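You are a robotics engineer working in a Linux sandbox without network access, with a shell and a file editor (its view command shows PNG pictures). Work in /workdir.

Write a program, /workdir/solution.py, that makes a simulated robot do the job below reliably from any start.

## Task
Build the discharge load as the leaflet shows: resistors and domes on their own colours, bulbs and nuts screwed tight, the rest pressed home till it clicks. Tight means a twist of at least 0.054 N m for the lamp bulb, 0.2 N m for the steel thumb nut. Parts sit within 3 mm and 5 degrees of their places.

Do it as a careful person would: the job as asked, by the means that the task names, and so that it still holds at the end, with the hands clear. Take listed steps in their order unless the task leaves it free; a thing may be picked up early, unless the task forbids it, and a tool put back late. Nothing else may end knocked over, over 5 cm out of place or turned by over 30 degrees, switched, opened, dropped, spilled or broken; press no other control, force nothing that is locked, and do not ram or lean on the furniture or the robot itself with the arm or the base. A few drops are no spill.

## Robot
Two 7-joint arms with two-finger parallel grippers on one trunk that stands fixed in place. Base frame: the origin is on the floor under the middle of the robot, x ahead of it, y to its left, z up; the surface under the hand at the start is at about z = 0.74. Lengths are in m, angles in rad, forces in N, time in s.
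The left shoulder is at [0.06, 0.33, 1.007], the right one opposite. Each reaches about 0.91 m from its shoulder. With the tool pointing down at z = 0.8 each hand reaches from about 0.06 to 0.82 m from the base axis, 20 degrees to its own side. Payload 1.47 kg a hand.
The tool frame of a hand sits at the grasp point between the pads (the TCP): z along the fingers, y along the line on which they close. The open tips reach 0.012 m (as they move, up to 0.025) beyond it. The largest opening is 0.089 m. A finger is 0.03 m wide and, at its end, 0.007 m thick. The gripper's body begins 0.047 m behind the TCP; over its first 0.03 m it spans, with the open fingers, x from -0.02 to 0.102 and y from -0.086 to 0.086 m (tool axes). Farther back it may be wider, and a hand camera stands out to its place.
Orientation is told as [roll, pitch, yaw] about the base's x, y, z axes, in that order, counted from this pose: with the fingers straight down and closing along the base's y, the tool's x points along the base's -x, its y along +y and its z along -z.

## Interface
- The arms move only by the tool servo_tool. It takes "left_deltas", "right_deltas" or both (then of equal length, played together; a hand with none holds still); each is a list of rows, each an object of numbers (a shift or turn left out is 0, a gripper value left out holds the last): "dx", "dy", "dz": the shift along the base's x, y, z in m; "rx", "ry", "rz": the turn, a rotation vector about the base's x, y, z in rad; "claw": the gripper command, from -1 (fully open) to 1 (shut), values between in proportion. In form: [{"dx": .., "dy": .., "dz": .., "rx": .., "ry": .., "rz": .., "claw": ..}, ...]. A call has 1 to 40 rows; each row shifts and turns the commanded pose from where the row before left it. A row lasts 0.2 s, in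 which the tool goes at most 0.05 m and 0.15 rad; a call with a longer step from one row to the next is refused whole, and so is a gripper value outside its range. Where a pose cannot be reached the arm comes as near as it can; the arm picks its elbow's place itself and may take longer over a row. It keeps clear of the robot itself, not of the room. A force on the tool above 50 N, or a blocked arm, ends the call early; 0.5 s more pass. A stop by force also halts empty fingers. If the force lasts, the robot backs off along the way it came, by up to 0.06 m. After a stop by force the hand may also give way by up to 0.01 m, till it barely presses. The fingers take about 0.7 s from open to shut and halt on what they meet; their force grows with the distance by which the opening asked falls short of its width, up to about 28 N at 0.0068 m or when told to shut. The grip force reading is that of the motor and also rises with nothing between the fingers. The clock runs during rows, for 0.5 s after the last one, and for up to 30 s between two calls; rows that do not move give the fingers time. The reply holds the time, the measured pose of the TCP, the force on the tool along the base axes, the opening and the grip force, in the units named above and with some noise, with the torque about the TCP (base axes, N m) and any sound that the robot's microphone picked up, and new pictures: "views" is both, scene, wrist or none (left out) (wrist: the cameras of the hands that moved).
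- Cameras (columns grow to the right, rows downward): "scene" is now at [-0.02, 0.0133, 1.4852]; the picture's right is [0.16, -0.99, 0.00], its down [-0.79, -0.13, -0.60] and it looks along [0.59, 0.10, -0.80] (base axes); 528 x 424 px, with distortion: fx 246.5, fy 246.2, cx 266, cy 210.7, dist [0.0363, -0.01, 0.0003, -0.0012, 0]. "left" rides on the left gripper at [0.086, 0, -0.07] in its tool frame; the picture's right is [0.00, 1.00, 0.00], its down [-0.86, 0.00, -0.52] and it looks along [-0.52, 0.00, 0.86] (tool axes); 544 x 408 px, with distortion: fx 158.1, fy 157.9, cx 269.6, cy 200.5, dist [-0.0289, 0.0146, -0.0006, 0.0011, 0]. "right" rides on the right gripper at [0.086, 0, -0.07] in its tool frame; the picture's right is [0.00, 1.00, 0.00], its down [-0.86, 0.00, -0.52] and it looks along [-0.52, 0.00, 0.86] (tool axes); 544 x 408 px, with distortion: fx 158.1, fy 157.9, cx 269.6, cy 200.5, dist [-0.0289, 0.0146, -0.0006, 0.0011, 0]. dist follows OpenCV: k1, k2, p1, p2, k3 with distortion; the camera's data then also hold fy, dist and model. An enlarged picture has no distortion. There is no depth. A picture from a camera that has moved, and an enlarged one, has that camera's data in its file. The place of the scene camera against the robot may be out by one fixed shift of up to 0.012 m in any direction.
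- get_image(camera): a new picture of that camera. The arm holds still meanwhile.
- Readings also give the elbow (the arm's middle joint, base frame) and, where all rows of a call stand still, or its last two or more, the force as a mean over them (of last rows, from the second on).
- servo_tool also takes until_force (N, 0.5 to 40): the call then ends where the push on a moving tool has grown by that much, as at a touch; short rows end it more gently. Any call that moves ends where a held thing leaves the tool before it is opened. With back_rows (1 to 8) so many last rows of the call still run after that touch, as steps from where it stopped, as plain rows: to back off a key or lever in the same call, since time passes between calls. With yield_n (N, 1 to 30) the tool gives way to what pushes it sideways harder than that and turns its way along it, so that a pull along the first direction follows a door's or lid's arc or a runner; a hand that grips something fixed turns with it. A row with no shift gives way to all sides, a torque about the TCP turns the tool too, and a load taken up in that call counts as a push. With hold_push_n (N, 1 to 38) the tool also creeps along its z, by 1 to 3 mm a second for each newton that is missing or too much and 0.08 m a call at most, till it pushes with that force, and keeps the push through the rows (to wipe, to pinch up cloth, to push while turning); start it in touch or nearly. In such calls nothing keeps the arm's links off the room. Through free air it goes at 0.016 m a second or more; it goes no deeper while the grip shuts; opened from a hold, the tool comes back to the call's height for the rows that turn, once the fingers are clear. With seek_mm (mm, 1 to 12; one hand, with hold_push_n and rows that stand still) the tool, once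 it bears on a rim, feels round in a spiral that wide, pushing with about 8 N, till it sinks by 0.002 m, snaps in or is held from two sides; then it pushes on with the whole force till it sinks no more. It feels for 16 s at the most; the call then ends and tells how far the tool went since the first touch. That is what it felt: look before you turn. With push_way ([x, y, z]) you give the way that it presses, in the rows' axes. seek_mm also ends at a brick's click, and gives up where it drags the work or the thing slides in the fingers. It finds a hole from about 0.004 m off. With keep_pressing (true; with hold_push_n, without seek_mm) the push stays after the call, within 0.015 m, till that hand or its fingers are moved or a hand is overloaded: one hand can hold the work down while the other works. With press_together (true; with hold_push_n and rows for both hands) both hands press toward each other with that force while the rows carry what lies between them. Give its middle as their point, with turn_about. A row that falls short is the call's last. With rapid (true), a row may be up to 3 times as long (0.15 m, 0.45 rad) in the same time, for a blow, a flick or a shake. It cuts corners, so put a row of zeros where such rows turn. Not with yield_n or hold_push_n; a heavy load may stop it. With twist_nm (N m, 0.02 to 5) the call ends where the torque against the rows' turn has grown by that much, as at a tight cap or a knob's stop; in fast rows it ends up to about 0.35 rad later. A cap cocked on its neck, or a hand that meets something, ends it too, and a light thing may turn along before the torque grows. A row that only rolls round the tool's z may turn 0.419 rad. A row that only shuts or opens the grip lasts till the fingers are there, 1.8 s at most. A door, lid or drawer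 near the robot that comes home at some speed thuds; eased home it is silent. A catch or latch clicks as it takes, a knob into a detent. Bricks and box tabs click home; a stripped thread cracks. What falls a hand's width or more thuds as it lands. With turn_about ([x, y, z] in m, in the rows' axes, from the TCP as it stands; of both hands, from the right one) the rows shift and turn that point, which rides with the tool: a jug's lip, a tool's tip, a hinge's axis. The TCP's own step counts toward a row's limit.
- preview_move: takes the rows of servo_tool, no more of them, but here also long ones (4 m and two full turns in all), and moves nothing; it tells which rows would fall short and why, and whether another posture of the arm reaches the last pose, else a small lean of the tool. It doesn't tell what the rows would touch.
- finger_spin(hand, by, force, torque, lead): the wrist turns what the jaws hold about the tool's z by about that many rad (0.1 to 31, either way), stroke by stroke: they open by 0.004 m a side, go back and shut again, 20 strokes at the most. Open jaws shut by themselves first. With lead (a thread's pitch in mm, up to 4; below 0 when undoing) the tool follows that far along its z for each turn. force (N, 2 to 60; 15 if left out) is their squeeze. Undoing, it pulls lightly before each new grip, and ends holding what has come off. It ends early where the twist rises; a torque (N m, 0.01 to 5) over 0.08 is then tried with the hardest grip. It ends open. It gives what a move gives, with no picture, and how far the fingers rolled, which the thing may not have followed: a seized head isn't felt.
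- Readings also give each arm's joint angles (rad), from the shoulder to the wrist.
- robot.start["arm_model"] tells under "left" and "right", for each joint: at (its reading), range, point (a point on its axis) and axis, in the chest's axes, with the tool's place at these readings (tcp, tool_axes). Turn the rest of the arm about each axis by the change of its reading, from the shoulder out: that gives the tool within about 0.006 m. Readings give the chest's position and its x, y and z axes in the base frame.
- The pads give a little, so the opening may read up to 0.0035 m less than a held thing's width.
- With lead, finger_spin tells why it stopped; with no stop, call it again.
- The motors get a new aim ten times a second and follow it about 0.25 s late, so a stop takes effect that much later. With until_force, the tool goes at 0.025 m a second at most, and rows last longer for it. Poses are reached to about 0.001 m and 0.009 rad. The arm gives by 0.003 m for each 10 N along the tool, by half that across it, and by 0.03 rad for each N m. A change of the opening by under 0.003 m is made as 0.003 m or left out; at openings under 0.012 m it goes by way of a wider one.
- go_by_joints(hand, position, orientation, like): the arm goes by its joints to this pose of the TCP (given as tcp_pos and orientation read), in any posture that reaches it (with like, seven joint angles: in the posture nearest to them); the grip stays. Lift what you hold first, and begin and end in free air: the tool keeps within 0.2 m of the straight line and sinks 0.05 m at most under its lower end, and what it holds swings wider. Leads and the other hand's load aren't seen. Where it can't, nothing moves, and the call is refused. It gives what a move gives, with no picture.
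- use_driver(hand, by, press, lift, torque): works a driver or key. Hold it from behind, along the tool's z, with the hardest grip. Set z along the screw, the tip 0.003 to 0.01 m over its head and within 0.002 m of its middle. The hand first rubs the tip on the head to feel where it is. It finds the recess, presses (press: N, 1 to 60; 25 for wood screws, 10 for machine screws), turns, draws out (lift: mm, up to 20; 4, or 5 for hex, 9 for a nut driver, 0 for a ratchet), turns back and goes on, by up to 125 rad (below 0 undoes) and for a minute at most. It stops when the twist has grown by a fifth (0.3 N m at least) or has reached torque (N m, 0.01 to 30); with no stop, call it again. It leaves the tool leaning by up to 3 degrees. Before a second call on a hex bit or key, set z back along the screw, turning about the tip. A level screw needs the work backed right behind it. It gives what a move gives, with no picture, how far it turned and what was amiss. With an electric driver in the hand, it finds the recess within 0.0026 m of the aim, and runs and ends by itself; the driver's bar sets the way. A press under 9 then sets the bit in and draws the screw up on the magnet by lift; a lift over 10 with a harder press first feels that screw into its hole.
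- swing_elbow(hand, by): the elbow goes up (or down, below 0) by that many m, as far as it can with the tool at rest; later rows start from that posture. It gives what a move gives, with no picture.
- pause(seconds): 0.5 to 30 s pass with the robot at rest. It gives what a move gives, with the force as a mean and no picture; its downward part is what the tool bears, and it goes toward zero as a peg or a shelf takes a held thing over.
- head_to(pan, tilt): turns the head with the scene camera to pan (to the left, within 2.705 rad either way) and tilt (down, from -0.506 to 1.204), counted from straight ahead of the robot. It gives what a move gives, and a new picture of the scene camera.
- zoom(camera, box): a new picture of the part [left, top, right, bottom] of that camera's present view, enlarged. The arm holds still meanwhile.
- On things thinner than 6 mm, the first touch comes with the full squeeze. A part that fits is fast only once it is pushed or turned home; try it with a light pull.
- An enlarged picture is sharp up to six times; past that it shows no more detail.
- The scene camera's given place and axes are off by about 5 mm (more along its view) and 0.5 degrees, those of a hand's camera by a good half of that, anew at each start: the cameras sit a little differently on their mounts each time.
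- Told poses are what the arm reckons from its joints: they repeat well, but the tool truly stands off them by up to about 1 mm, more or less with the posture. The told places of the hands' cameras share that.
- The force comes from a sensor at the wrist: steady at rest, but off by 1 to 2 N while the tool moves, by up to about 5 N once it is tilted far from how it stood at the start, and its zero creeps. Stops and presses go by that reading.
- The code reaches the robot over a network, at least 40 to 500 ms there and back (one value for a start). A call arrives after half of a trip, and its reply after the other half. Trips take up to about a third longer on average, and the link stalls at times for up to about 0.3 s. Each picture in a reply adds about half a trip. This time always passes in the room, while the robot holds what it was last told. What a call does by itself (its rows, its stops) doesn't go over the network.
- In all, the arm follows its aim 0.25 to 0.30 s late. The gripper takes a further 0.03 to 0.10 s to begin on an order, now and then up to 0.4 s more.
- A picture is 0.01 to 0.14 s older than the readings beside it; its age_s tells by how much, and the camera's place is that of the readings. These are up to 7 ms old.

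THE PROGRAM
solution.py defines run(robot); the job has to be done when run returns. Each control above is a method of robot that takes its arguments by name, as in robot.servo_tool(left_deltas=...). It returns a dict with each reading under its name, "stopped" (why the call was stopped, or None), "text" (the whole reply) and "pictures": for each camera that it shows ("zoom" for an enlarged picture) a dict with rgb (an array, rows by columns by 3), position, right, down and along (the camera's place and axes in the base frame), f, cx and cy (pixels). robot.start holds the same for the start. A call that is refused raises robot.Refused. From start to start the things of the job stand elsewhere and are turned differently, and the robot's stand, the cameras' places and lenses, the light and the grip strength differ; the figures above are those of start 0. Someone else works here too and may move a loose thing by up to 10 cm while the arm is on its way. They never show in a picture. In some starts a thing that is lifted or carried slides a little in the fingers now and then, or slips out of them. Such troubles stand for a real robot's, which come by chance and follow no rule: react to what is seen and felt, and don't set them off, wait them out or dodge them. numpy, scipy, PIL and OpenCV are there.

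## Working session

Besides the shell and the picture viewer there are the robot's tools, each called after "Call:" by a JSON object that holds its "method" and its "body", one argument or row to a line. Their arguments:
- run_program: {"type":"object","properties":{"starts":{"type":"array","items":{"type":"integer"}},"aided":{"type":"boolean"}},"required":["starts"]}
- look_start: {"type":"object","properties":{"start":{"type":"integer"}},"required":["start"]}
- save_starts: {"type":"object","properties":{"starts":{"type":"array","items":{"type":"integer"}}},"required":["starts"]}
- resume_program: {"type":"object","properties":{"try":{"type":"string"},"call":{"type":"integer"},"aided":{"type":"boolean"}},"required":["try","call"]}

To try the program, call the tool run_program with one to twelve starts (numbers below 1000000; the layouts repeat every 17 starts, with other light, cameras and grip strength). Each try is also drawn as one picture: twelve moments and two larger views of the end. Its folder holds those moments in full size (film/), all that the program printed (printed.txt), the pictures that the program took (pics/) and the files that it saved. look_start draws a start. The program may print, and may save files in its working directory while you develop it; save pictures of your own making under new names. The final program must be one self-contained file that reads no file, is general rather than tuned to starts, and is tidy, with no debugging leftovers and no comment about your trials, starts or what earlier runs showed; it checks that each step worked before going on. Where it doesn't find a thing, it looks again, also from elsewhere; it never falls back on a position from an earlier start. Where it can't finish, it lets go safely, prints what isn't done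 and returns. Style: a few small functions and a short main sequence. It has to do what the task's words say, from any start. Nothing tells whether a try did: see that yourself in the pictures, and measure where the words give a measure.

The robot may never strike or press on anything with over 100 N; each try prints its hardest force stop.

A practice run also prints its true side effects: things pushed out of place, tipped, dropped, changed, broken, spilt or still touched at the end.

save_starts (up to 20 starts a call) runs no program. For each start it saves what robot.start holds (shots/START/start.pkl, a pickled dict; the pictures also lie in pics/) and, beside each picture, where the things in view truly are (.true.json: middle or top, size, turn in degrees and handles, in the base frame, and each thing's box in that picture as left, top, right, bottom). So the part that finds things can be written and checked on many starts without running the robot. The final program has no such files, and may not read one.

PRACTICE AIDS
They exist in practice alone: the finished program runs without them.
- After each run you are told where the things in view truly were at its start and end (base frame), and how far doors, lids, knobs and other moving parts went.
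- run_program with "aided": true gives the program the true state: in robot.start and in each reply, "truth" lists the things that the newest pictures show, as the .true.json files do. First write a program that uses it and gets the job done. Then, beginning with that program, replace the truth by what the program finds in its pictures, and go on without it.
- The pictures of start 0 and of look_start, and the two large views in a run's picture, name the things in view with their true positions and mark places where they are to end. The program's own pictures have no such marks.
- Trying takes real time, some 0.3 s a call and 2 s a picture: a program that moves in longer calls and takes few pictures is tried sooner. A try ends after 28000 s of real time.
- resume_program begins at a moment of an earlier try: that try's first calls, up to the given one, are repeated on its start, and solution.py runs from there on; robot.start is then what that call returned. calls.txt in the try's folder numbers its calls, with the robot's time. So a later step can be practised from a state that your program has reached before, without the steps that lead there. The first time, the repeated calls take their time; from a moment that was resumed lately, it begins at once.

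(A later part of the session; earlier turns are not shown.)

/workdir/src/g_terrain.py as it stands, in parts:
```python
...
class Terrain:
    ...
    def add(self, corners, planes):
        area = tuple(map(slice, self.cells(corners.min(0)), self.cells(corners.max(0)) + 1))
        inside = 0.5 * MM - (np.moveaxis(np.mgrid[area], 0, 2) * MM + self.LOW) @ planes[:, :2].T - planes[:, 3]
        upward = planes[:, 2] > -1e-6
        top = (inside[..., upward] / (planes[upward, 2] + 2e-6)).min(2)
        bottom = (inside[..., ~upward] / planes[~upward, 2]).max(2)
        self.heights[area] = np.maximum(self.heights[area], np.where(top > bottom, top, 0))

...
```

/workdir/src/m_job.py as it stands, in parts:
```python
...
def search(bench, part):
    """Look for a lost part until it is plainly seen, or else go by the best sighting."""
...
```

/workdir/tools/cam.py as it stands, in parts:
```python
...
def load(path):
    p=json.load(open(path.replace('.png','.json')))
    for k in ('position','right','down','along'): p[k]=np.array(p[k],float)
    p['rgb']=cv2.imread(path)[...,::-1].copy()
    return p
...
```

```bash
cd /workdir && awk -F'[][]' '$2>=455 && $2<=604' runs/027_start71/notes.txt | cut -c1-250; echo; awk -F'[][]' '$2>=776 && $2<=815' runs/027_start72/notes.txt | cut -c1-250
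```

```text
[456] inhand [ 0.2  0.3  0.2 -0.1  0.1  0.1] 0.7908 0.7908 TRUE k plug d=[ 0.1 -0.   0.2] tilt 1 yaw 90.0 own 0
[456] board [0.1 0.3 0.3 0.2 0.  0. ] 0.7364
[459] inhand [ 0.   0.1  0.1 -0.2 -0.1  0.2] 0.7828 0.7828 TRUE k plug d=[ 0.4 -0.2 -0.4] tilt 1 yaw 90.0 own 0
[459] board [ 0.8  0.4  0.2  0.2 -0.   0.1] 0.649
[461] touch [ 0.3 -0.4 14.3  0.2  0.2 -0. ] [-0.4 -0.6  0.5] [0.06 0.03 0.07] 0.0321 |
[462] stopped: servo_tool stopped in row 3 (right hand): it sank and bears again, or is held from two sides; the commanded pose is now the measured one
[462] seek [-0.8 -0.1  6.6  0.3 -1.5  0. ] [ 0.  -0.5  0.9] [0.05 0.03 0.08] 0.0321 |  first touch=[-0.0011, -0.0003, -0.0053]
[463] press [ 0.  -0.2  4.2  0.4 -2.1  0. ] [-0.8 -1.   2. ] [0.02 0.04 0.1 ] 0.0321 |
[471] board [ 0.3  0.   0.3  0.  -0.1  0. ] 0.7309
[471] inspect [-0.1  0.   4.3  0.1  0.1  0. ] 0.8913 TRUE k plug d=[ 0.5 -0.  -0.8] tilt 1 yaw 90.0 own 0
[473] above [  -0.1    0.4    4.4   -0.1    0.  -179.8] [ 0.1 -0.1  0.1] [0.02 0.01 0.01] 0.014 |
[474] heard: servo_tool snap
[474] top press [   0.2    0.7   -0.3    0.9    0.2 -179.9] [0.1 0.  0.3] [0.02 0.01 0.01] 0.014 | heard=snap
[478] board [ 0.4 -0.1  0.3  0.  -0.1  0. ] 0.7273
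[478] inspect [-0.1  0.1 -0.2 -0.3  0.4  0.1] 0.9172 TRUE k plug d=[ 0.5  0.  -0.3] tilt 0 yaw 90.0 own 0
[478] ===== link plug 9
[478] plan link plug seat 4.9 r w32+3.0 tilt 60/-30 skew 0.00 hold [-8.  0. 28.]
[490] refined link plug [ 510.6 -316.   753.8 -116.5   35.1  103.5] [0.34 0.4  0.59 0.68 0.67] TRUE k plug d=[-0.6  1.   0.2] tilt 90 yaw -122.0 own 97
[490] plan link plug seat 6.3 r w32+3.0 tilt 52/-45 skew 0.02 hold [-6.  0. 32.]
[492] at grasp [-0.2 -0.8  0.2  0.1 -0.   0.1] [ 0.918  0.642 -0.3    2.585  1.14  -0.766  0.14 ] [ 0.6085  0.6844 -0.0191  2.5435  1.1132 -0.935   0.0757]
[493] width 0.0321 0.032
[501] inhand [ 0.4 -0.1  0.1  0.1 -0.2 -0.1] 0.6883 0.6883 TRUE k plug d=[-0.6  0.   0.5] tilt 7 yaw 88.0 own 0
[501] board [-0.1  0.2  0.3  0.1 -0.1  0. ] 0.6338
[504] inhand [ 0.2 -0.  -0.   0.1 -0.2 -0.1] 0.7782 0.7782 TRUE k plug d=[-0.6 -0.3 -0.3] tilt 7 yaw 88.0 own 0
[504] board [-0.   0.2  0.5  0.2 -0.1  0. ] 0.5971
[506] touch [-0.2 -0.  14.8  0.1  0.1 -0.1] [-0.5 -0.4  0.5] [0.07 0.   0.07] 0.0321 |
[507] stopped: servo_tool stopped in row 3 (right hand): it sank and bears again, or is held from two sides; the commanded pose is now the measured one
[507] seek [-2.4 -0.4 10.2  0.3 -5.2  1. ] [ 0.  -0.9  2.5] [0.08 0.06 0.12] 0.0321 |  first touch=[-0.0035, -0.001, -0.0068]
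[508] press [-2.4 -0.4 10.3  0.2 -5.5  1. ] [-4.7 -1.8  6.7] [0.01 0.04 0.07] 0.0321 |
[516] board [ 0.5 -0.1  0.3 -0.  -0.1  0. ] 0.6585
[516] inspect [-0.  -0.   1.6 -0.  -0.1  0. ] 0.2047 TRUE k plug d=[18.2 16.9 -3.1] tilt 180 yaw 106.0 own 0
[516] TROUBLE it is not in its seat
[516] ===== link plug 9
[516] plan link plug seat 0.9 r w32+3.0 tilt 0/0 skew 0.00 hold [-0.  0. 25.]
[523] refined link plug [ 571.5 -146.5  782.4 -178.   -26.6   -0.2] [0.09 0.43 0.47 0.62 0.67] TRUE k plug d=[-0.5  0.5 -0.4] tilt 180 yaw 106.0 own 180
[523] plan link plug aside 9.2 r w13+3.0 tilt 15/15 skew -0.00 hold [14.  0. 26.]
[526] refined link plug [ 571.1 -146.   780.5 -177.7  -25.4    0.1] [0.43 0.62 0.56 0.73 0.67] TRUE k plug d=[-0.1 -0.   1.5] tilt 180 yaw 106.0 own 179
[526] plan link plug aside 10.2 r w13+3.0 tilt 14/14 skew -0.00 hold [14.  0. 28.]
[528] at grasp [ 0.1 -0.1  0.3  0.  -0.1 -0.3] [ 0.497  0.494 -0.037  1.871 -0.309  0.848  1.962] [ 0.3826  0.5111  0.0584  1.8854 -0.3847  0.8224  1.9957]
[529] width 0.0132 0.0126
[529] aside [(25, [430.0, 20.0]), (25, [360.0, -50.0]), (25, [360.0, 20.0]), (25, [430.0, 90.0]), (25, [420.0, -160.0]), (25, [360.0, -120.0]), (25, [430.0, 20.0]), (25, [360.0, -50.0]), (25, [360.0, 20.0]), (25, [430.0, 90.0]), (25, [420.0, -160.0])
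[536] ===== link plug 9
[536] plan link plug aside 3.3 l w32+3.0 tilt -30/-30 skew 0.00 hold [ 4. -0. 13.]
[548] refined link plug [ 431.4   22.4  759.3 -177.9  -26.5   -0.7] [0.67 0.77 0.68 0.78 0.64] TRUE k plug d=[-1.4 -1.4  0.7] tilt 180 yaw -74.0 own 180
[548] plan link plug aside 3.3 l w32+3.0 tilt -30/-30 skew 0.00 hold [ 4.  0. 15.]
[550] at grasp [-0.1  0.1 -0.1 -0.1 -0.3  0.2] [ 0.634  0.333  0.183  2.302 -1.18   0.579 -1.009] [ 0.6408  0.3542  0.18    2.2996 -1.2045  0.5728 -0.9743]
[551] width 0.0321 0.032
[551] aside [(np.float64(3.9), [360.0, -50.0]), (np.float64(3.9), [360.0, -120.0]), (np.float64(3.9), [360.0, 20.0])]
[558] ===== link plug 9
[558] plan link plug seat 5.0 l w32+3.0 tilt -45/45 skew -0.00 hold [-2. -0. 35.]
[559] NO WAY inf [258.9 -77.3 869.9 -35.4 131.2  14.7]
[570] refined link plug [359.2 -48.  746.1  17.  -88.   17.6] [0.8  0.85 0.81 0.87 0.68] TRUE k plug d=[-1.2 -1.  -0.1] tilt 90 yaw -69.0 own 89
[570] plan link plug seat 5.1 l w32+3.0 tilt -44/45 skew -0.00 hold [-2. -0. 35.]
[572] at grasp [ 0.1 -0.2 -0.2  0.1  0.2 -0.1] [ 0.934  0.483  0.321  2.149 -1.182  1.03  -0.618] [ 0.87    0.5319  0.3745  2.137  -1.2384  1.0451 -0.5843]
[573] width 0.0321 0.032
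[579] inhand [-0.7 -0.   2.5 -0.   4.6  0. ] 0.9687 0.7261 TRUE k plug d=[-1.8  0.3  2.7] tilt 1 yaw 89.0 own 4
[579] board [ 0.3  0.   0.2 -0.   0.   0.2] 0.6725
[582] inhand [-0.3 -0.  -0.1  0.1  0.2 -0.1] 0.8135 0.8135 TRUE k plug d=[-0.6  0.   0.3] tilt 6 yaw 90.0 own 4
[582] board [ 0.4  0.1  0.4 -0.1  0.   0.1] 0.6788
[585] inhand [-0.   0.   0.4 -0.   2.   0.1] 0.8111 0.8111 TRUE k plug d=[-1.4  0.2  1.1] tilt 1 yaw 90.0 own 2
[585] board [ 0.3  0.2  0.4 -0.1  0.   0.2] 0.6484
[587] touch [ 0.6 -0.7 14.4 -0.  -0.2 -0.2] [1.4 0.3 1.9] [-0.08  0.27 -0.05] 0.0321 |
[588] stopped: servo_tool stopped in row 3 (left hand): it sank and bears again, or is held from two sides; the commanded pose is now the measured one
[588] seek [ 2.3 -0.6  9.1  0.2 -1.5  0.3] [2.  0.4 1.8] [-0.08  0.31 -0.11] 0.0321 |  first touch=[0.0014, -0.0003, -0.0055]
[589] press [ 2.3 -0.9  3.2 -0.1 -2.1  0.3] [0.6 0.8 2.7] [-0.1   0.33 -0.12] 0.0321 |
[598] board [ 0.5 -0.1  0.5 -0.  -0.1  0. ] 0.6349
[598] inspect [-0.  -0.2  4.8  0.6  0.6 -0.1] 0.7932 TRUE k plug d=[ 0.3 -0.9 -0.6] tilt 0 yaw 90.0 own 1
[600] above [  0.5  -0.2   4.9  -0.3   0.3 180. ] [0.  0.1 0.2] [0. 0. 0.] 0.0135 |
[601] heard: servo_tool snap
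[601] top press [   0.3   -0.2   -1.     1.     0.  -179.9] [-0.7  0.   1.7] [ 0.    0.07 -0.01] 0.0132 | heard=snap

[776] search False 0.0
[776] plan link plug seat 5.2 l w32+3.0 tilt -42/45 skew -0.01 hold [-2.  0. 35.]
[788] refined link plug [ 366.  -316.6  746.5 -121.    11.6  122. ] [0.78 0.82 0.79 0.83 0.35] TRUE k plug d=[-1.  -0.4 -0.5] tilt 90 yaw -100.0 own 90
[788] plan link plug seat 6.0 l w32+3.0 tilt -37/53 skew 0.00 hold [-2. -0. 34.]
[790] at grasp [-0.7 -0.1 -0.1 -0.1 -0.1  0. ] [ 1.049  0.932  0.344  1.386 -1.203  0.89  -1.288] [ 1.2028  0.9357  0.0988  1.381  -1.0236  0.7626 -1.3343]
[791] width 0.0321 0.032
[795] inhand [-1.   0.1 -0.8  0.   0.3 -0. ] 0.8919 0.8919 TRUE k plug d=[ 0.7 -0.9 -0.4] tilt 0 yaw 90.0 own 0
[795] board [ 1.5  0.9  0.2 -0.   0.1  0.1] 0.6378
[798] inhand [-1.1  0.  -0.7  0.   0.7 -0. ] 0.9515 0.9515 TRUE k plug d=[ 0.3 -1.1 -0.5] tilt 1 yaw 90.0 own 0
[798] board [ 1.7  0.7  0.1 -0.1  0.   0.1] 0.6796
[800] touch [ 0.3 -0.1 11.6  0.2 -0.3  0.1] [ 1.3 -0.3  0.5] [-0.08  0.11 -0.06] 0.0321 |
[801] press [ 0.3 -0.5  5.  -0.2 -0.4  0.1] [-1.1  1.4  3.1] [ 0.03  0.09 -0.04] 0.0321 |
[808] board [ 0.9  1.2  0.3 -0.1  0.   0. ] 0.3492
[808] inspect [-0.   0.2  0.2 -1.1 -0.8  0.2] 0.6587 TRUE k plug d=[ 2.6 -0.6  4.6] tilt 1 yaw 90.0 own 1
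[810] above [  1.   -0.5   6.   -0.6   0.2 179.9] [0.8 0.3 1.1] [-0.06  0.15 -0.01] 0.0135 |
[811] heard: servo_tool snap
[811] top press [  0.2  -0.    1.   -2.5   2.1 179.7] [ 0.9 -0.7  1.6] [-0.06  0.13 -0.01] 0.0132 | heard=snap
[815] board [ 0.9  0.9  0.3 -0.   0.   0. ] 0.3413
[815] inspect [-0.   0.2 -4.  -0.9  0.   0.4] 0.6808 TRUE k plug d=[ 2.6 -0.5  3.8] tilt 0 yaw 90.0 own 1
[815] ===== red dome 10
[815] plan red dome seat 3.5 r w37+3.0 tilt -30/60 skew -0.00 hold [-8.  0. 21.]
```

```bash
cd /workdir && cat > tmp/rf2.py <<'E'
import pickle,numpy as np,cv2
np.set_printoptions(precision=3,suppress=True,linewidth=200)
rows=pickle.load(open('tmp/rf.pkl','rb'))
def f(r,cx=0): 
    b=r[5][:5]; d=np.hypot(b[:,0]-cx,b[:,1]); return d.min(),b[d.argmin()]
ok=sorted([r for r in rows if r[3]],key=lambda r:f(r)[0])
seen=set()
print('closest accepted')
for r in ok:
    k=(r[0],r[1]//15)
    if k in seen: continue
    seen.add(k); print(r[0],r[1],r[2][0],round(f(r)[0],3),f(r)[1],r[4][:4],np.abs(r[8]-r[4]).max().round(2))
    if len(seen)>28: break
print('refused'); seen=set()
for r in sorted([r for r in rows if not r[3]],key=lambda r:f(r)[0]):
    k=(r[0],tuple((r[4][:4]*6).round()))
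    if k in seen: continue
    seen.add(k); print(r[0],r[1],r[2][0],round(f(r)[0],3),f(r)[1],r[4])
print(np.percentile([f(r)[0] for r in rows if r[3] and r[0]!='027_start72'],[0.5,1,2,5,10,20,50]))
E
python tmp/rf2.py
```

```text
closest accepted
020_start55 203 l 0.065 [0.049 0.042 1.102] [ 1.449  1.031 -0.247  0.914] 0.02
027_start72 533 l 0.069 [0.053 0.045 1.11 ] [ 1.4    1.027 -0.081  0.995] 0.01
027_start72 521 l 0.071 [0.054 0.046 1.114] [ 1.39   1.016 -0.066  1.013] 0.01
027_start72 464 l 0.072 [0.056 0.045 1.112] [ 1.384  1.026 -0.057  0.979] 0.01
027_start72 449 l 0.088 [0.065 0.059 1.144] [1.329 0.916 0.    1.168] 0.01
023_start53 612 r 0.102 [ 0.061 -0.082  1.182] [1.318 0.769 0.016 2.205] 0.03
027_start72 567 l 0.107 [0.075 0.077 1.173] [1.26  0.816 0.075 1.476] 0.01
027_start72 550 l 0.111 [0.078 0.079 1.177] [1.236 0.807 0.106 1.492] 0.02
027_start72 641 l 0.113 [0.104 0.045 1.228] [ 1.605  0.5   -0.359  1.898] 0.03
027_start72 487 l 0.118 [0.083 0.085 1.184] [1.208 0.779 0.123 1.51 ] 0.01
027_start72 674 l 0.119 [0.111 0.041 1.229] [ 1.565  0.516 -0.337  1.842] 0.01
027_start72 495 l 0.12 [0.084 0.086 1.186] [1.198 0.776 0.136 1.517] 0.01
027_start72 658 l 0.121 [0.113 0.042 1.23 ] [ 1.542  0.511 -0.302  1.843] 0.03
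027_start72 716 l 0.123 [0.09  0.083 1.181] [1.169 0.808 0.187 1.478] 0.01
021_start51 512 l 0.129 [0.059 0.114 1.221] [1.284 0.602 0.043 1.584] 0.02
027_start72 475 l 0.129 [0.089 0.093 1.194] [1.168 0.738 0.132 1.546] 0.01
020_start55 1547 l 0.129 [0.098 0.085 1.182] [1.13  0.815 0.242 1.475] 0.0
027_start72 249 r 0.132 [ 0.082 -0.104  1.208] [1.185 0.669 0.09  2.232] 0.01
020_start53 1313 r 0.133 [ 0.094 -0.095  1.195] [1.134 0.746 0.194 2.206] 0.01
020_start55 213 l 0.135 [0.102 0.088 1.185] [1.117 0.788 0.178 1.416] 0.05
027_start72 786 l 0.139 [0.108 0.087 1.183] [1.072 0.831 0.334 1.472] 0.01
027_start72 702 l 0.141 [0.099 0.099 1.2  ] [1.091 0.74  0.266 1.569] 0.01
027_start71 563 l 0.142 [0.135 0.045 1.237] [1.232 0.507 0.163 1.76 ] 0.02
027_start73 249 l 0.146 [0.11  0.096 1.194] [1.055 0.768 0.269 2.037] 0.02
021_start51 508 l 0.147 [ 0.146 -0.014  1.204] [1.093 0.452 0.351 1.805] 0.02
020_start53 1320 r 0.15 [ 0.095 -0.116  1.219] [1.089 0.635 0.186 2.082] 0.01
021_start52 190 l 0.15 [0.149 0.008 1.192] [1.164 0.385 0.188 1.976] 0.02
023_start65 615 l 0.151 [0.142 0.051 1.239] [1.178 0.496 0.211 1.776] 0.02
027_start71 269 r 0.158 [ 0.114 -0.109  1.208] [1.007 0.712 0.289 2.178] 0.01
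refused
027_start72 448 l 0.065 [0.05  0.042 1.102] [ 1.413  1.054 -0.088  0.939 -0.868  0.987  1.606]
027_start72 646 l 0.092 [0.056 0.073 1.169] [ 1.356  0.815 -0.034  1.504 -1.21   0.799  2.026]
027_start72 675 l 0.094 [0.05  0.08  1.179] [ 1.388  0.767 -0.085  1.556 -1.205  0.785  2.035]
027_start72 663 l 0.103 [0.036 0.096 1.199] [ 1.461  0.666 -0.183  1.674 -1.178  0.737  2.03 ]
027_start72 473 l 0.105 [0.073 0.075 1.171] [ 1.264  0.828  0.099  1.471 -1.233  0.877  1.966]
027_start72 488 l 0.11 [0.076 0.079 1.176] [ 1.244  0.81   0.105  1.484 -1.239  0.871  1.959]
027_start72 687 l 0.112 [0.028 0.108 1.212] [ 1.509  0.602 -0.249  1.751 -1.184  0.706  2.045]
027_start72 677 l 0.112 [0.029 0.108 1.212] [ 1.507  0.599 -0.255  1.75  -1.176  0.711  2.047]
027_start72 651 l 0.114 [0.11  0.03  1.218] [ 1.538  0.557 -0.268  1.818 -1.164  0.693  2.029]
027_start72 494 l 0.13 [0.084 0.099 1.202] [ 1.17   0.711  0.17   1.595 -1.272  0.877  1.962]
021_start51 494 l 0.135 [ 0.134 -0.019  1.197] [ 1.155  0.462  0.312  1.819 -0.644  1.569 -0.464]
027_start72 513 l 0.151 [0.081 0.127 1.232] [ 1.115  0.58   0.227  1.755 -1.3    0.882  2.   ]
027_start71 415 r 0.157 [-0.047 -0.149  1.226] [-0.65  -0.715  0.75   3.056  2.204  0.178 -1.694]
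027_start71 432 r 0.157 [-0.046 -0.151  1.228] [-0.647 -0.711  0.744  3.048  2.193  0.182 -1.695]
027_start72 496 l 0.158 [0.081 0.136 1.24 ] [ 1.09   0.543  0.257  1.802 -1.311  0.893  2.012]
027_start72 424 l 0.166 [0.078 0.147 1.248] [ 1.07   0.498  0.28   1.857 -1.323  0.895  2.026]
021_start51 573 r 0.188 [ 0.159 -0.1    1.178] [ 0.957  0.759 -0.146  1.6    1.207 -0.507 -0.709]
027_start73 421 r 0.213 [ 0.211 -0.024  1.193] [ 0.684  0.459  0.625  1.929  1.596 -0.35  -1.274]
027_start73 500 r 0.264 [ 0.206 -0.165  1.216] [ 0.546  0.632  0.097  1.651  1.326 -0.403 -0.542]
020_start55 1790 r 0.265 [ 0.114 -0.239  1.292] [ 0.595  0.104 -0.254  2.533  1.417 -0.272 -1.234]
021_start52 471 r 0.274 [ 0.098 -0.256  1.299] [ 0.293  0.019 -0.007  2.448 -1.819 -0.027 -0.464]
021_start54 175 r 0.276 [ 0.185 -0.204  1.253] [ 0.414  0.434  0.091  1.997 -1.913  0.434 -0.914]
020_start53 572 r 0.296 [ 0.177 -0.237  1.271] [ 0.268  0.298 -0.032  2.307 -0.73  -0.43  -0.351]
020_start55 75 r 0.311 [ 0.24  -0.197  1.213] [ 0.363  0.632 -0.004  1.53   0.979  0.925  1.336]
020_start55 334 r 0.353 [ 0.171 -0.309  1.134] [ 0.189  0.728 -0.065  1.751 -1.404 -0.964  0.833]
021_start52 379 r 0.402 [ 0.155 -0.37   1.142] [-0.398  0.655 -0.044  1.685 -0.979 -0.296  0.933]
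[0.151 0.169 0.19  0.229 0.251 0.264 0.289]
```

```bash
cd /workdir && grep -h refined runs/027_*/notes.txt runs/021_*/notes.txt | python -c "
import sys,re
for l in sys.stdin:
    m=re.search(r'refined (.*?) \[(.*?)\] \[(.*?)\] TRUE (.*?) d=\[(.*?)\] tilt (\S+) yaw (\S+) own (\S+)',l)
    if not m or m[6]=='None': continue
    d=[float(x) for x in m[5].split()]
    if max(map(abs,d))>20 or 'resis' in m[1] or m[1]=='fuse': continue
    if abs(float(m[6])-float(m[8]))>2.5 or max(map(abs,d))>2.2: print(l.split()[0],m[1],m[2].split()[:3],m[3],d,m[6],m[8])
"
```

```text
[383] link plug ['623.3', '-266.8', '749.1'] 0.47 0.53 0.56 0.62 0.77 [-0.3, 0.8, 0.9] 87 84
[490] link plug ['510.6', '-316.', '753.8'] 0.34 0.4  0.59 0.68 0.67 [-0.6, 1.0, 0.2] 90 97
[590] link plug ['726.5', '-0.5', '746.2'] 0.72 0.79 0.72 0.8  0.7  [2.5, -0.5, -0.2] 90 90
[862] green dome ['698.6', '-381.5', '758.3'] 0.78 0.83 0.8  0.84 0.89 [2.4, -0.5, -0.3] 90 89
[963] thumb nut ['789.7', '-199.6', '746.7'] 0.65 0.73 0.63 0.73 0.83 [2.3, -0.4, -0.7] 0 0
[464] link plug ['629.7', '-296.1', '753.9'] 0.34 0.42 0.71 0.79 0.78 [-1.7, 0.1, 0.1] 90 93
[511] red dome ['784.3', '-421.', '758.5'] 0.45 0.48 0.44 0.48 0.54 [-2.3, -1.0, -0.5] 90 90
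[530] red dome ['427.', '24.1', '760.7'] 0.59 0.64 0.71 0.76 0.87 [2.0, -2.1, -1.7] 90 87
[598] green dome ['429.6', '20.4', '757.9'] 0.59 0.67 0.62 0.69 0.79 [0.4, -2.4, 0.1] 90 90
[843] thumb nut ['680.3', '-220.6', '752.7'] 0.29 0.33 0.35 0.44 0.73 [0.7, -1.4, -6.7] 0 30
[165] bulb ['902.4', '-310.7', '750.8'] 0.66 0.73 0.66 0.74 0.67 [-2.4, 0.7, 0.2] 90 90
[406] bulb ['930.', '-311.6', '750.1'] 0.45 0.53 0.46 0.54 0.66 [-3.0, 2.6, 0.9] 90 90
[486] bulb ['929.8', '-311.6', '751.4'] 0.54 0.6  0.55 0.61 0.32 [-2.8, 2.6, -0.4] 90 90
[558] bulb ['930.3', '-310.5', '745.9'] 0.22 0.31 0.36 0.48 0.   [-3.3, 1.5, 5.1] 90 109
[568] bulb ['929.3', '-309.4', '751.7'] 0.49 0.63 0.49 0.63 0.   [-2.3, 0.4, -0.7] 90 90
[244] bulb ['430.9', '24.2', '750.5'] 0.41 0.48 0.43 0.5  0.58 [-2.9, -2.2, 0.5] 90 90
```

```bash
cd /workdir && cat > tmp/rf3.py <<'E'
import pickle,numpy as np
np.set_printoptions(precision=3,suppress=True,linewidth=200)
rows=pickle.load(open('tmp/rf.pkl','rb'))
for r in rows:
    if r[0]=='027_start72' and (447<=r[1]<=490 or 639<=r[1]<=660 or 697<=r[1]<=719) : print(r[1],'ok ' if r[3] else 'REF',r[4].round(2),r[6], '' if r[8] is None else np.abs(r[8]-r[4]).max().round(2))
E
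python tmp/rf3.py | awk 'NR%1==0' | cut -c1-100 | head -90; python - <<'E'
import pickle
s,L=pickle.load(open('/workdir/runs/027_start72/log.pkl','rb'))
print(s['arm_model']['left']['range']); r=L[442][2]; print(r['right_tcp_pos'],r['right_joint angles'],r['right_elbow'],r['head pan, tilt'])
E
```

```text
447 ok  [ 1.24  0.78  0.1   1.4  -1.1   0.94  1.82] [ 0.366 -0.312  0.865] 0.01
448 REF [ 1.41  1.05 -0.09  0.94 -0.87  0.99  1.61] [ 0.346 -0.391  0.869] 
449 ok  [ 1.33  0.92  0.    1.17 -0.98  0.96  1.71] [ 0.364 -0.351  0.866] 0.01
450 REF [ 1.41  1.05 -0.09  0.94 -0.87  0.99  1.61] [ 0.346 -0.391  0.869] 
451 ok  [ 1.36  0.96 -0.04  1.09 -0.94  0.97  1.67] [ 0.361 -0.364  0.867] 0.02
452 ok  [ 1.39  1.01 -0.06  1.02 -0.9   0.98  1.64] [ 0.355 -0.377  0.868] 0.01
453 REF [ 1.41  1.05 -0.09  0.94 -0.87  0.99  1.61] [ 0.346 -0.391  0.869] 
454 REF [ 1.41  1.05 -0.09  0.94 -0.87  0.99  1.61] [ 0.346 -0.391  0.869] 
455 REF [ 1.41  1.05 -0.09  0.94 -0.87  0.99  1.61] [ 0.346 -0.391  0.869] 
456 REF [ 1.41  1.05 -0.09  0.94 -0.87  0.99  1.61] [ 0.346 -0.391  0.869] 
457 ok  [ 1.39  1.01 -0.06  1.   -0.91  0.99  1.63] [ 0.354 -0.379  0.87 ] 0.01
458 REF [ 1.41  1.05 -0.08  0.95 -0.87  0.99  1.61] [ 0.349 -0.389  0.872] 
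459 REF [ 1.41  1.05 -0.08  0.95 -0.87  0.99  1.61] [ 0.349 -0.389  0.872] 
460 REF [ 1.41  1.05 -0.08  0.95 -0.87  0.99  1.61] [ 0.349 -0.389  0.872] 
461 REF [ 1.41  1.05 -0.09  0.94 -0.87  0.99  1.61] [ 0.346 -0.391  0.869] 
462 REF [ 1.41  1.05 -0.09  0.94 -0.87  0.99  1.61] [ 0.346 -0.391  0.869] 
463 REF [ 1.41  1.05 -0.09  0.94 -0.87  0.99  1.61] [ 0.346 -0.391  0.869] 
464 ok  [ 1.38  1.03 -0.06  0.98 -0.9   1.    1.62] [ 0.356 -0.381  0.871] 0.01
465 REF [ 1.41  1.05 -0.08  0.94 -0.88  0.99  1.61] [ 0.35  -0.389  0.87 ] 
466 REF [ 1.41  1.05 -0.08  0.94 -0.88  0.99  1.61] [ 0.35  -0.389  0.87 ] 
467 REF [ 1.41  1.05 -0.08  0.94 -0.88  0.99  1.61] [ 0.35  -0.389  0.87 ] 
468 ok  [ 1.06  0.65  0.18  1.62 -1.28  0.82  1.88] [ 0.405 -0.265  0.869] 0.01
473 REF [ 1.26  0.83  0.1   1.47 -1.23  0.88  1.97] [ 0.34  -0.311  0.81 ] 
474 REF [ 1.26  0.83  0.1   1.47 -1.23  0.88  1.97] [ 0.34  -0.311  0.81 ] 
475 ok  [ 1.17  0.74  0.13  1.55 -1.25  0.85  1.92] [ 0.374 -0.29   0.839] 0.01
476 REF [ 1.26  0.83  0.1   1.47 -1.23  0.88  1.97] [ 0.34  -0.311  0.81 ] 
477 REF [ 1.26  0.83  0.1   1.47 -1.23  0.88  1.97] [ 0.34  -0.311  0.81 ] 
478 REF [ 1.26  0.83  0.1   1.47 -1.23  0.88  1.97] [ 0.34  -0.311  0.81 ] 
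479 REF [ 1.26  0.83  0.1   1.47 -1.23  0.88  1.97] [ 0.34  -0.311  0.81 ] 
480 ok  [ 1.21  0.77  0.12  1.52 -1.25  0.86  1.94] [ 0.362 -0.298  0.829] 0.01
481 REF [ 1.24  0.8   0.11  1.49 -1.24  0.87  1.95] [ 0.349 -0.306  0.819] 
482 REF [ 1.24  0.8   0.11  1.49 -1.24  0.87  1.95] [ 0.349 -0.306  0.819] 
483 REF [ 1.24  0.8   0.11  1.49 -1.24  0.87  1.95] [ 0.349 -0.306  0.819] 
484 REF [ 1.26  0.83  0.1   1.47 -1.23  0.88  1.97] [ 0.34  -0.311  0.81 ] 
485 REF [ 1.26  0.83  0.1   1.47 -1.23  0.88  1.97] [ 0.34  -0.311  0.81 ] 
486 REF [ 1.26  0.83  0.1   1.47 -1.23  0.88  1.97] [ 0.34  -0.311  0.81 ] 
487 ok  [ 1.21  0.78  0.12  1.51 -1.25  0.86  1.95] [ 0.359 -0.301  0.827] 0.01
488 REF [ 1.24  0.81  0.11  1.48 -1.24  0.87  1.96] [ 0.347 -0.308  0.817] 
489 REF [ 1.24  0.81  0.11  1.48 -1.24  0.87  1.96] [ 0.347 -0.308  0.817] 
490 REF [ 1.24  0.81  0.11  1.48 -1.24  0.87  1.96] [ 0.347 -0.308  0.817] 
640 ok  [ 0.79 -0.04 -0.17  1.8  -0.57  1.33  1.01] [0.526 0.146 1.1  ] 0.1
641 ok  [ 1.61  0.5  -0.36  1.9  -1.14  0.65  2.03] [ 0.335 -0.232  0.868] 0.03
646 REF [ 1.36  0.81 -0.03  1.5  -1.21  0.8   2.03] [ 0.34  -0.311  0.81 ] 
647 REF [ 1.47  0.66 -0.18  1.7  -1.18  0.73  2.03] [ 0.336 -0.277  0.843] 
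648 REF [ 1.52  0.58 -0.25  1.8  -1.17  0.7   2.03] [ 0.335 -0.255  0.857] 
649 REF [ 1.5   0.62 -0.21  1.74 -1.17  0.72  2.03] [ 0.332 -0.271  0.852] 
650 REF [ 1.5   0.62 -0.21  1.74 -1.17  0.72  2.03] [ 0.332 -0.271  0.852] 
651 REF [ 1.54  0.56 -0.27  1.82 -1.16  0.69  2.03] [ 0.333 -0.252  0.861] 
652 REF [ 1.52  0.59 -0.24  1.79 -1.17  0.7   2.03] [ 0.332 -0.257  0.851] 
653 REF [ 1.52  0.59 -0.24  1.79 -1.17  0.7   2.03] [ 0.332 -0.257  0.851] 
654 REF [ 1.55  0.54 -0.29  1.84 -1.16  0.68  2.03] [ 0.334 -0.245  0.861] 
655 REF [ 1.53  0.55 -0.28  1.82 -1.15  0.69  2.04] [ 0.347 -0.243  0.86 ] 
656 REF [ 1.53  0.55 -0.28  1.82 -1.15  0.69  2.04] [ 0.347 -0.243  0.86 ] 
657 REF [ 1.53  0.55 -0.28  1.82 -1.15  0.69  2.04] [ 0.347 -0.243  0.86 ] 
658 ok  [ 1.54  0.51 -0.3   1.84 -1.16  0.68  2.04] [ 0.347 -0.243  0.881] 0.03
659 REF [ 1.35  0.79 -0.05  1.5  -1.21  0.8   2.03] [ 0.354 -0.312  0.83 ] 
660 REF [ 1.46  0.65 -0.19  1.67 -1.18  0.74  2.03] [ 0.35  -0.281  0.857] 
699 REF [ 1.17  0.81  0.19  1.48 -1.18  0.84  1.91] [ 0.338 -0.311  0.81 ] 
700 ok  [ 1.01  0.66  0.34  1.66 -1.24  0.86  1.93] [ 0.34  -0.272  0.84 ] 0.01
701 REF [ 1.17  0.81  0.19  1.48 -1.18  0.84  1.91] [ 0.338 -0.311  0.81 ] 
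702 ok  [ 1.09  0.74  0.27  1.57 -1.21  0.86  1.92] [ 0.34  -0.291  0.824] 0.01
703 REF [ 1.17  0.81  0.19  1.48 -1.18  0.84  1.91] [ 0.338 -0.311  0.81 ] 
704 REF [ 1.17  0.81  0.19  1.48 -1.18  0.84  1.91] [ 0.338 -0.311  0.81 ] 
705 REF [ 1.17  0.81  0.19  1.48 -1.18  0.84  1.91] [ 0.338 -0.311  0.81 ] 
706 REF [ 1.17  0.81  0.19  1.48 -1.18  0.84  1.91] [ 0.338 -0.311  0.81 ] 
707 ok  [ 1.11  0.75  0.24  1.55 -1.19  0.85  1.91] [ 0.343 -0.295  0.822] 0.02
708 ok  [ 1.16  0.8   0.2   1.49 -1.18  0.84  1.91] [ 0.341 -0.308  0.814] 0.01
709 REF [ 1.17  0.81  0.19  1.48 -1.18  0.84  1.91] [ 0.338 -0.311  0.81 ] 
710 REF [ 1.17  0.81  0.19  1.48 -1.18  0.84  1.91] [ 0.338 -0.311  0.81 ] 
711 REF [ 1.17  0.81  0.19  1.48 -1.18  0.84  1.91] [ 0.338 -0.311  0.81 ] 
712 REF [ 1.17  0.81  0.19  1.48 -1.18  0.84  1.91] [ 0.338 -0.311  0.81 ] 
713 REF [ 1.17  0.81  0.19  1.48 -1.18  0.84  1.91] [ 0.338 -0.311  0.81 ] 
714 REF [ 1.17  0.81  0.19  1.48 -1.18  0.84  1.91] [ 0.338 -0.311  0.81 ] 
715 ok  [ 1.17  0.8   0.19  1.48 -1.17  0.84  1.9 ] [ 0.342 -0.309  0.815] 0.0
716 ok  [ 1.17  0.81  0.19  1.48 -1.18  0.84  1.9 ] [ 0.34  -0.311  0.813] 0.01
717 REF [ 1.17  0.81  0.19  1.48 -1.18  0.84  1.91] [ 0.338 -0.311  0.81 ] 
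718 REF [ 1.17  0.81  0.19  1.48 -1.18  0.84  1.91] [ 0.338 -0.311  0.81 ] 
719 REF [ 1.17  0.81  0.19  1.48 -1.18  0.84  1.91] [ 0.338 -0.311  0.81 ] 
[[-3.05433, 3.05433], [-2.02458, 2.05949], [-3.05433, 3.05433], [-0.05236, 3.15905], [-3.05433, 3.05433], [-1.65806, 3.10669], [-3.05433, 3.05433]]
[0.3006, -0.4001, 1.25] [-0.202, -0.543, -0.042, 1.689, -0.024, 1.993, -0.25] [-0.045, -0.311, 1.285] [0.0, 0.902]
```

```bash
cd /workdir && cat > tmp/rf4.py <<'E'
import pickle,numpy as np
np.set_printoptions(precision=3,suppress=True,linewidth=200)
rows=pickle.load(open('tmp/rf.pkl','rb'))
def f(r):
    sh=np.array([0.06,-0.33 if r[2]=='left' else 0.33,1.05]); d=np.linalg.norm(r[5]-sh,axis=1); return round(d.min(),3),r[5][d.argmin()],r[5][3:][r[5][3:,0].argmin()]
for name,sel in (('acc',True),('ref',False)):
    print(name); seen=set()
    for r in sorted([r for r in rows if r[3]==sel],key=lambda r:f(r)[0]):
        k=(r[0],tuple((r[4][:4]*8).round()))
        if k in seen: continue
        seen.add(k); print(r[0],r[1],r[2][0],*f(r))
        if len(seen)>17: break
E
python tmp/rf4.py; ls runs/027_start72/film
```

```text
acc
027_start72 521 l 0.107 [ 0.165 -0.347  1.036] [ 0.134 -0.044  1.141]
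027_start72 457 l 0.108 [ 0.166 -0.348  1.042] [ 0.135 -0.043  1.143]
027_start72 520 l 0.112 [ 0.171 -0.337  1.032] [ 0.14  -0.039  1.148]
027_start72 449 l 0.118 [ 0.178 -0.325  1.04 ] [ 0.149 -0.029  1.162]
027_start72 517 l 0.127 [ 0.177 -0.292  1.019] [ 0.16  -0.013  1.173]
027_start72 447 l 0.128 [ 0.18  -0.288  1.041] [ 0.163 -0.004  1.188]
027_start72 786 l 0.133 [ 0.169 -0.273  1.001] [ 0.169 -0.273  1.001]
027_start72 716 l 0.134 [ 0.171 -0.272  1.002] [ 0.171 -0.272  1.002]
020_start55 1547 l 0.135 [ 0.172 -0.272  1.002] [ 0.172 -0.272  1.002]
027_start72 550 l 0.135 [ 0.163 -0.27   0.987] [ 0.163 -0.27   0.987]
027_start72 567 l 0.135 [ 0.163 -0.272  0.985] [ 0.16  -0.012  1.166]
027_start72 708 l 0.136 [ 0.172 -0.27   1.003] [ 0.172 -0.27   1.003]
027_start71 563 l 0.137 [ 0.154 -0.23   1.051] [0.135 0.045 1.237]
027_start72 505 l 0.139 [ 0.168 -0.251  1.011] [ 0.168 -0.251  1.011]
027_start72 512 l 0.139 [ 0.167 -0.251  1.01 ] [0.167 0.01  1.19 ]
027_start72 702 l 0.141 [ 0.174 -0.255  1.015] [ 0.174 -0.255  1.015]
023_start65 615 l 0.145 [ 0.16  -0.224  1.053] [0.142 0.051 1.239]
021_start51 508 l 0.148 [ 0.151 -0.213  1.06 ] [0.141 0.063 1.251]
ref
027_start72 448 l 0.102 [ 0.158 -0.355  1.04 ] [ 0.127 -0.048  1.134]
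027_start72 473 l 0.127 [ 0.152 -0.275  0.98 ] [ 0.152 -0.275  0.98 ]
027_start72 488 l 0.131 [ 0.159 -0.272  0.988] [ 0.159 -0.272  0.988]
027_start72 646 l 0.131 [ 0.148 -0.268  0.975] [ 0.14  -0.017  1.163]
027_start72 659 l 0.131 [ 0.159 -0.268  0.991] [ 0.144 -0.012  1.172]
027_start72 675 l 0.131 [ 0.149 -0.259  0.986] [ 0.134 -0.01   1.175]
027_start72 699 l 0.133 [ 0.169 -0.272  0.999] [ 0.169 -0.272  0.999]
027_start72 647 l 0.135 [ 0.142 -0.232  1.004] [0.119 0.01  1.198]
027_start72 663 l 0.135 [ 0.147 -0.237  1.007] [0.122 0.008 1.197]
027_start72 649 l 0.136 [ 0.138 -0.224  1.013] [0.114 0.017 1.206]
027_start72 660 l 0.136 [ 0.152 -0.236  1.015] [0.123 0.011 1.202]
021_start51 494 l 0.137 [ 0.134 -0.215  1.049] [0.13  0.057 1.246]
021_start51 509 l 0.139 [ 0.137 -0.215  1.052] [0.132 0.058 1.247]
027_start72 494 l 0.139 [ 0.166 -0.25   1.01 ] [ 0.166 -0.25   1.01 ]
027_start72 493 l 0.143 [ 0.16  -0.233  1.021] [ 0.16  -0.233  1.021]
027_start72 511 l 0.143 [ 0.162 -0.234  1.021] [ 0.162 -0.234  1.021]
027_start72 500 l 0.144 [ 0.161 -0.231  1.021] [ 0.161 -0.231  1.021]
027_start72 651 l 0.149 [ 0.14  -0.207  1.023] [0.11  0.03  1.218]
00_0s.png
01_53s.png
02_115s.png
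03_185s.png
04_303s.png
05_492s.png
06_798s.png
07_1016s.png
08_1207s.png
09_1492s.png
10_1785s.png
11_2131s.png
```

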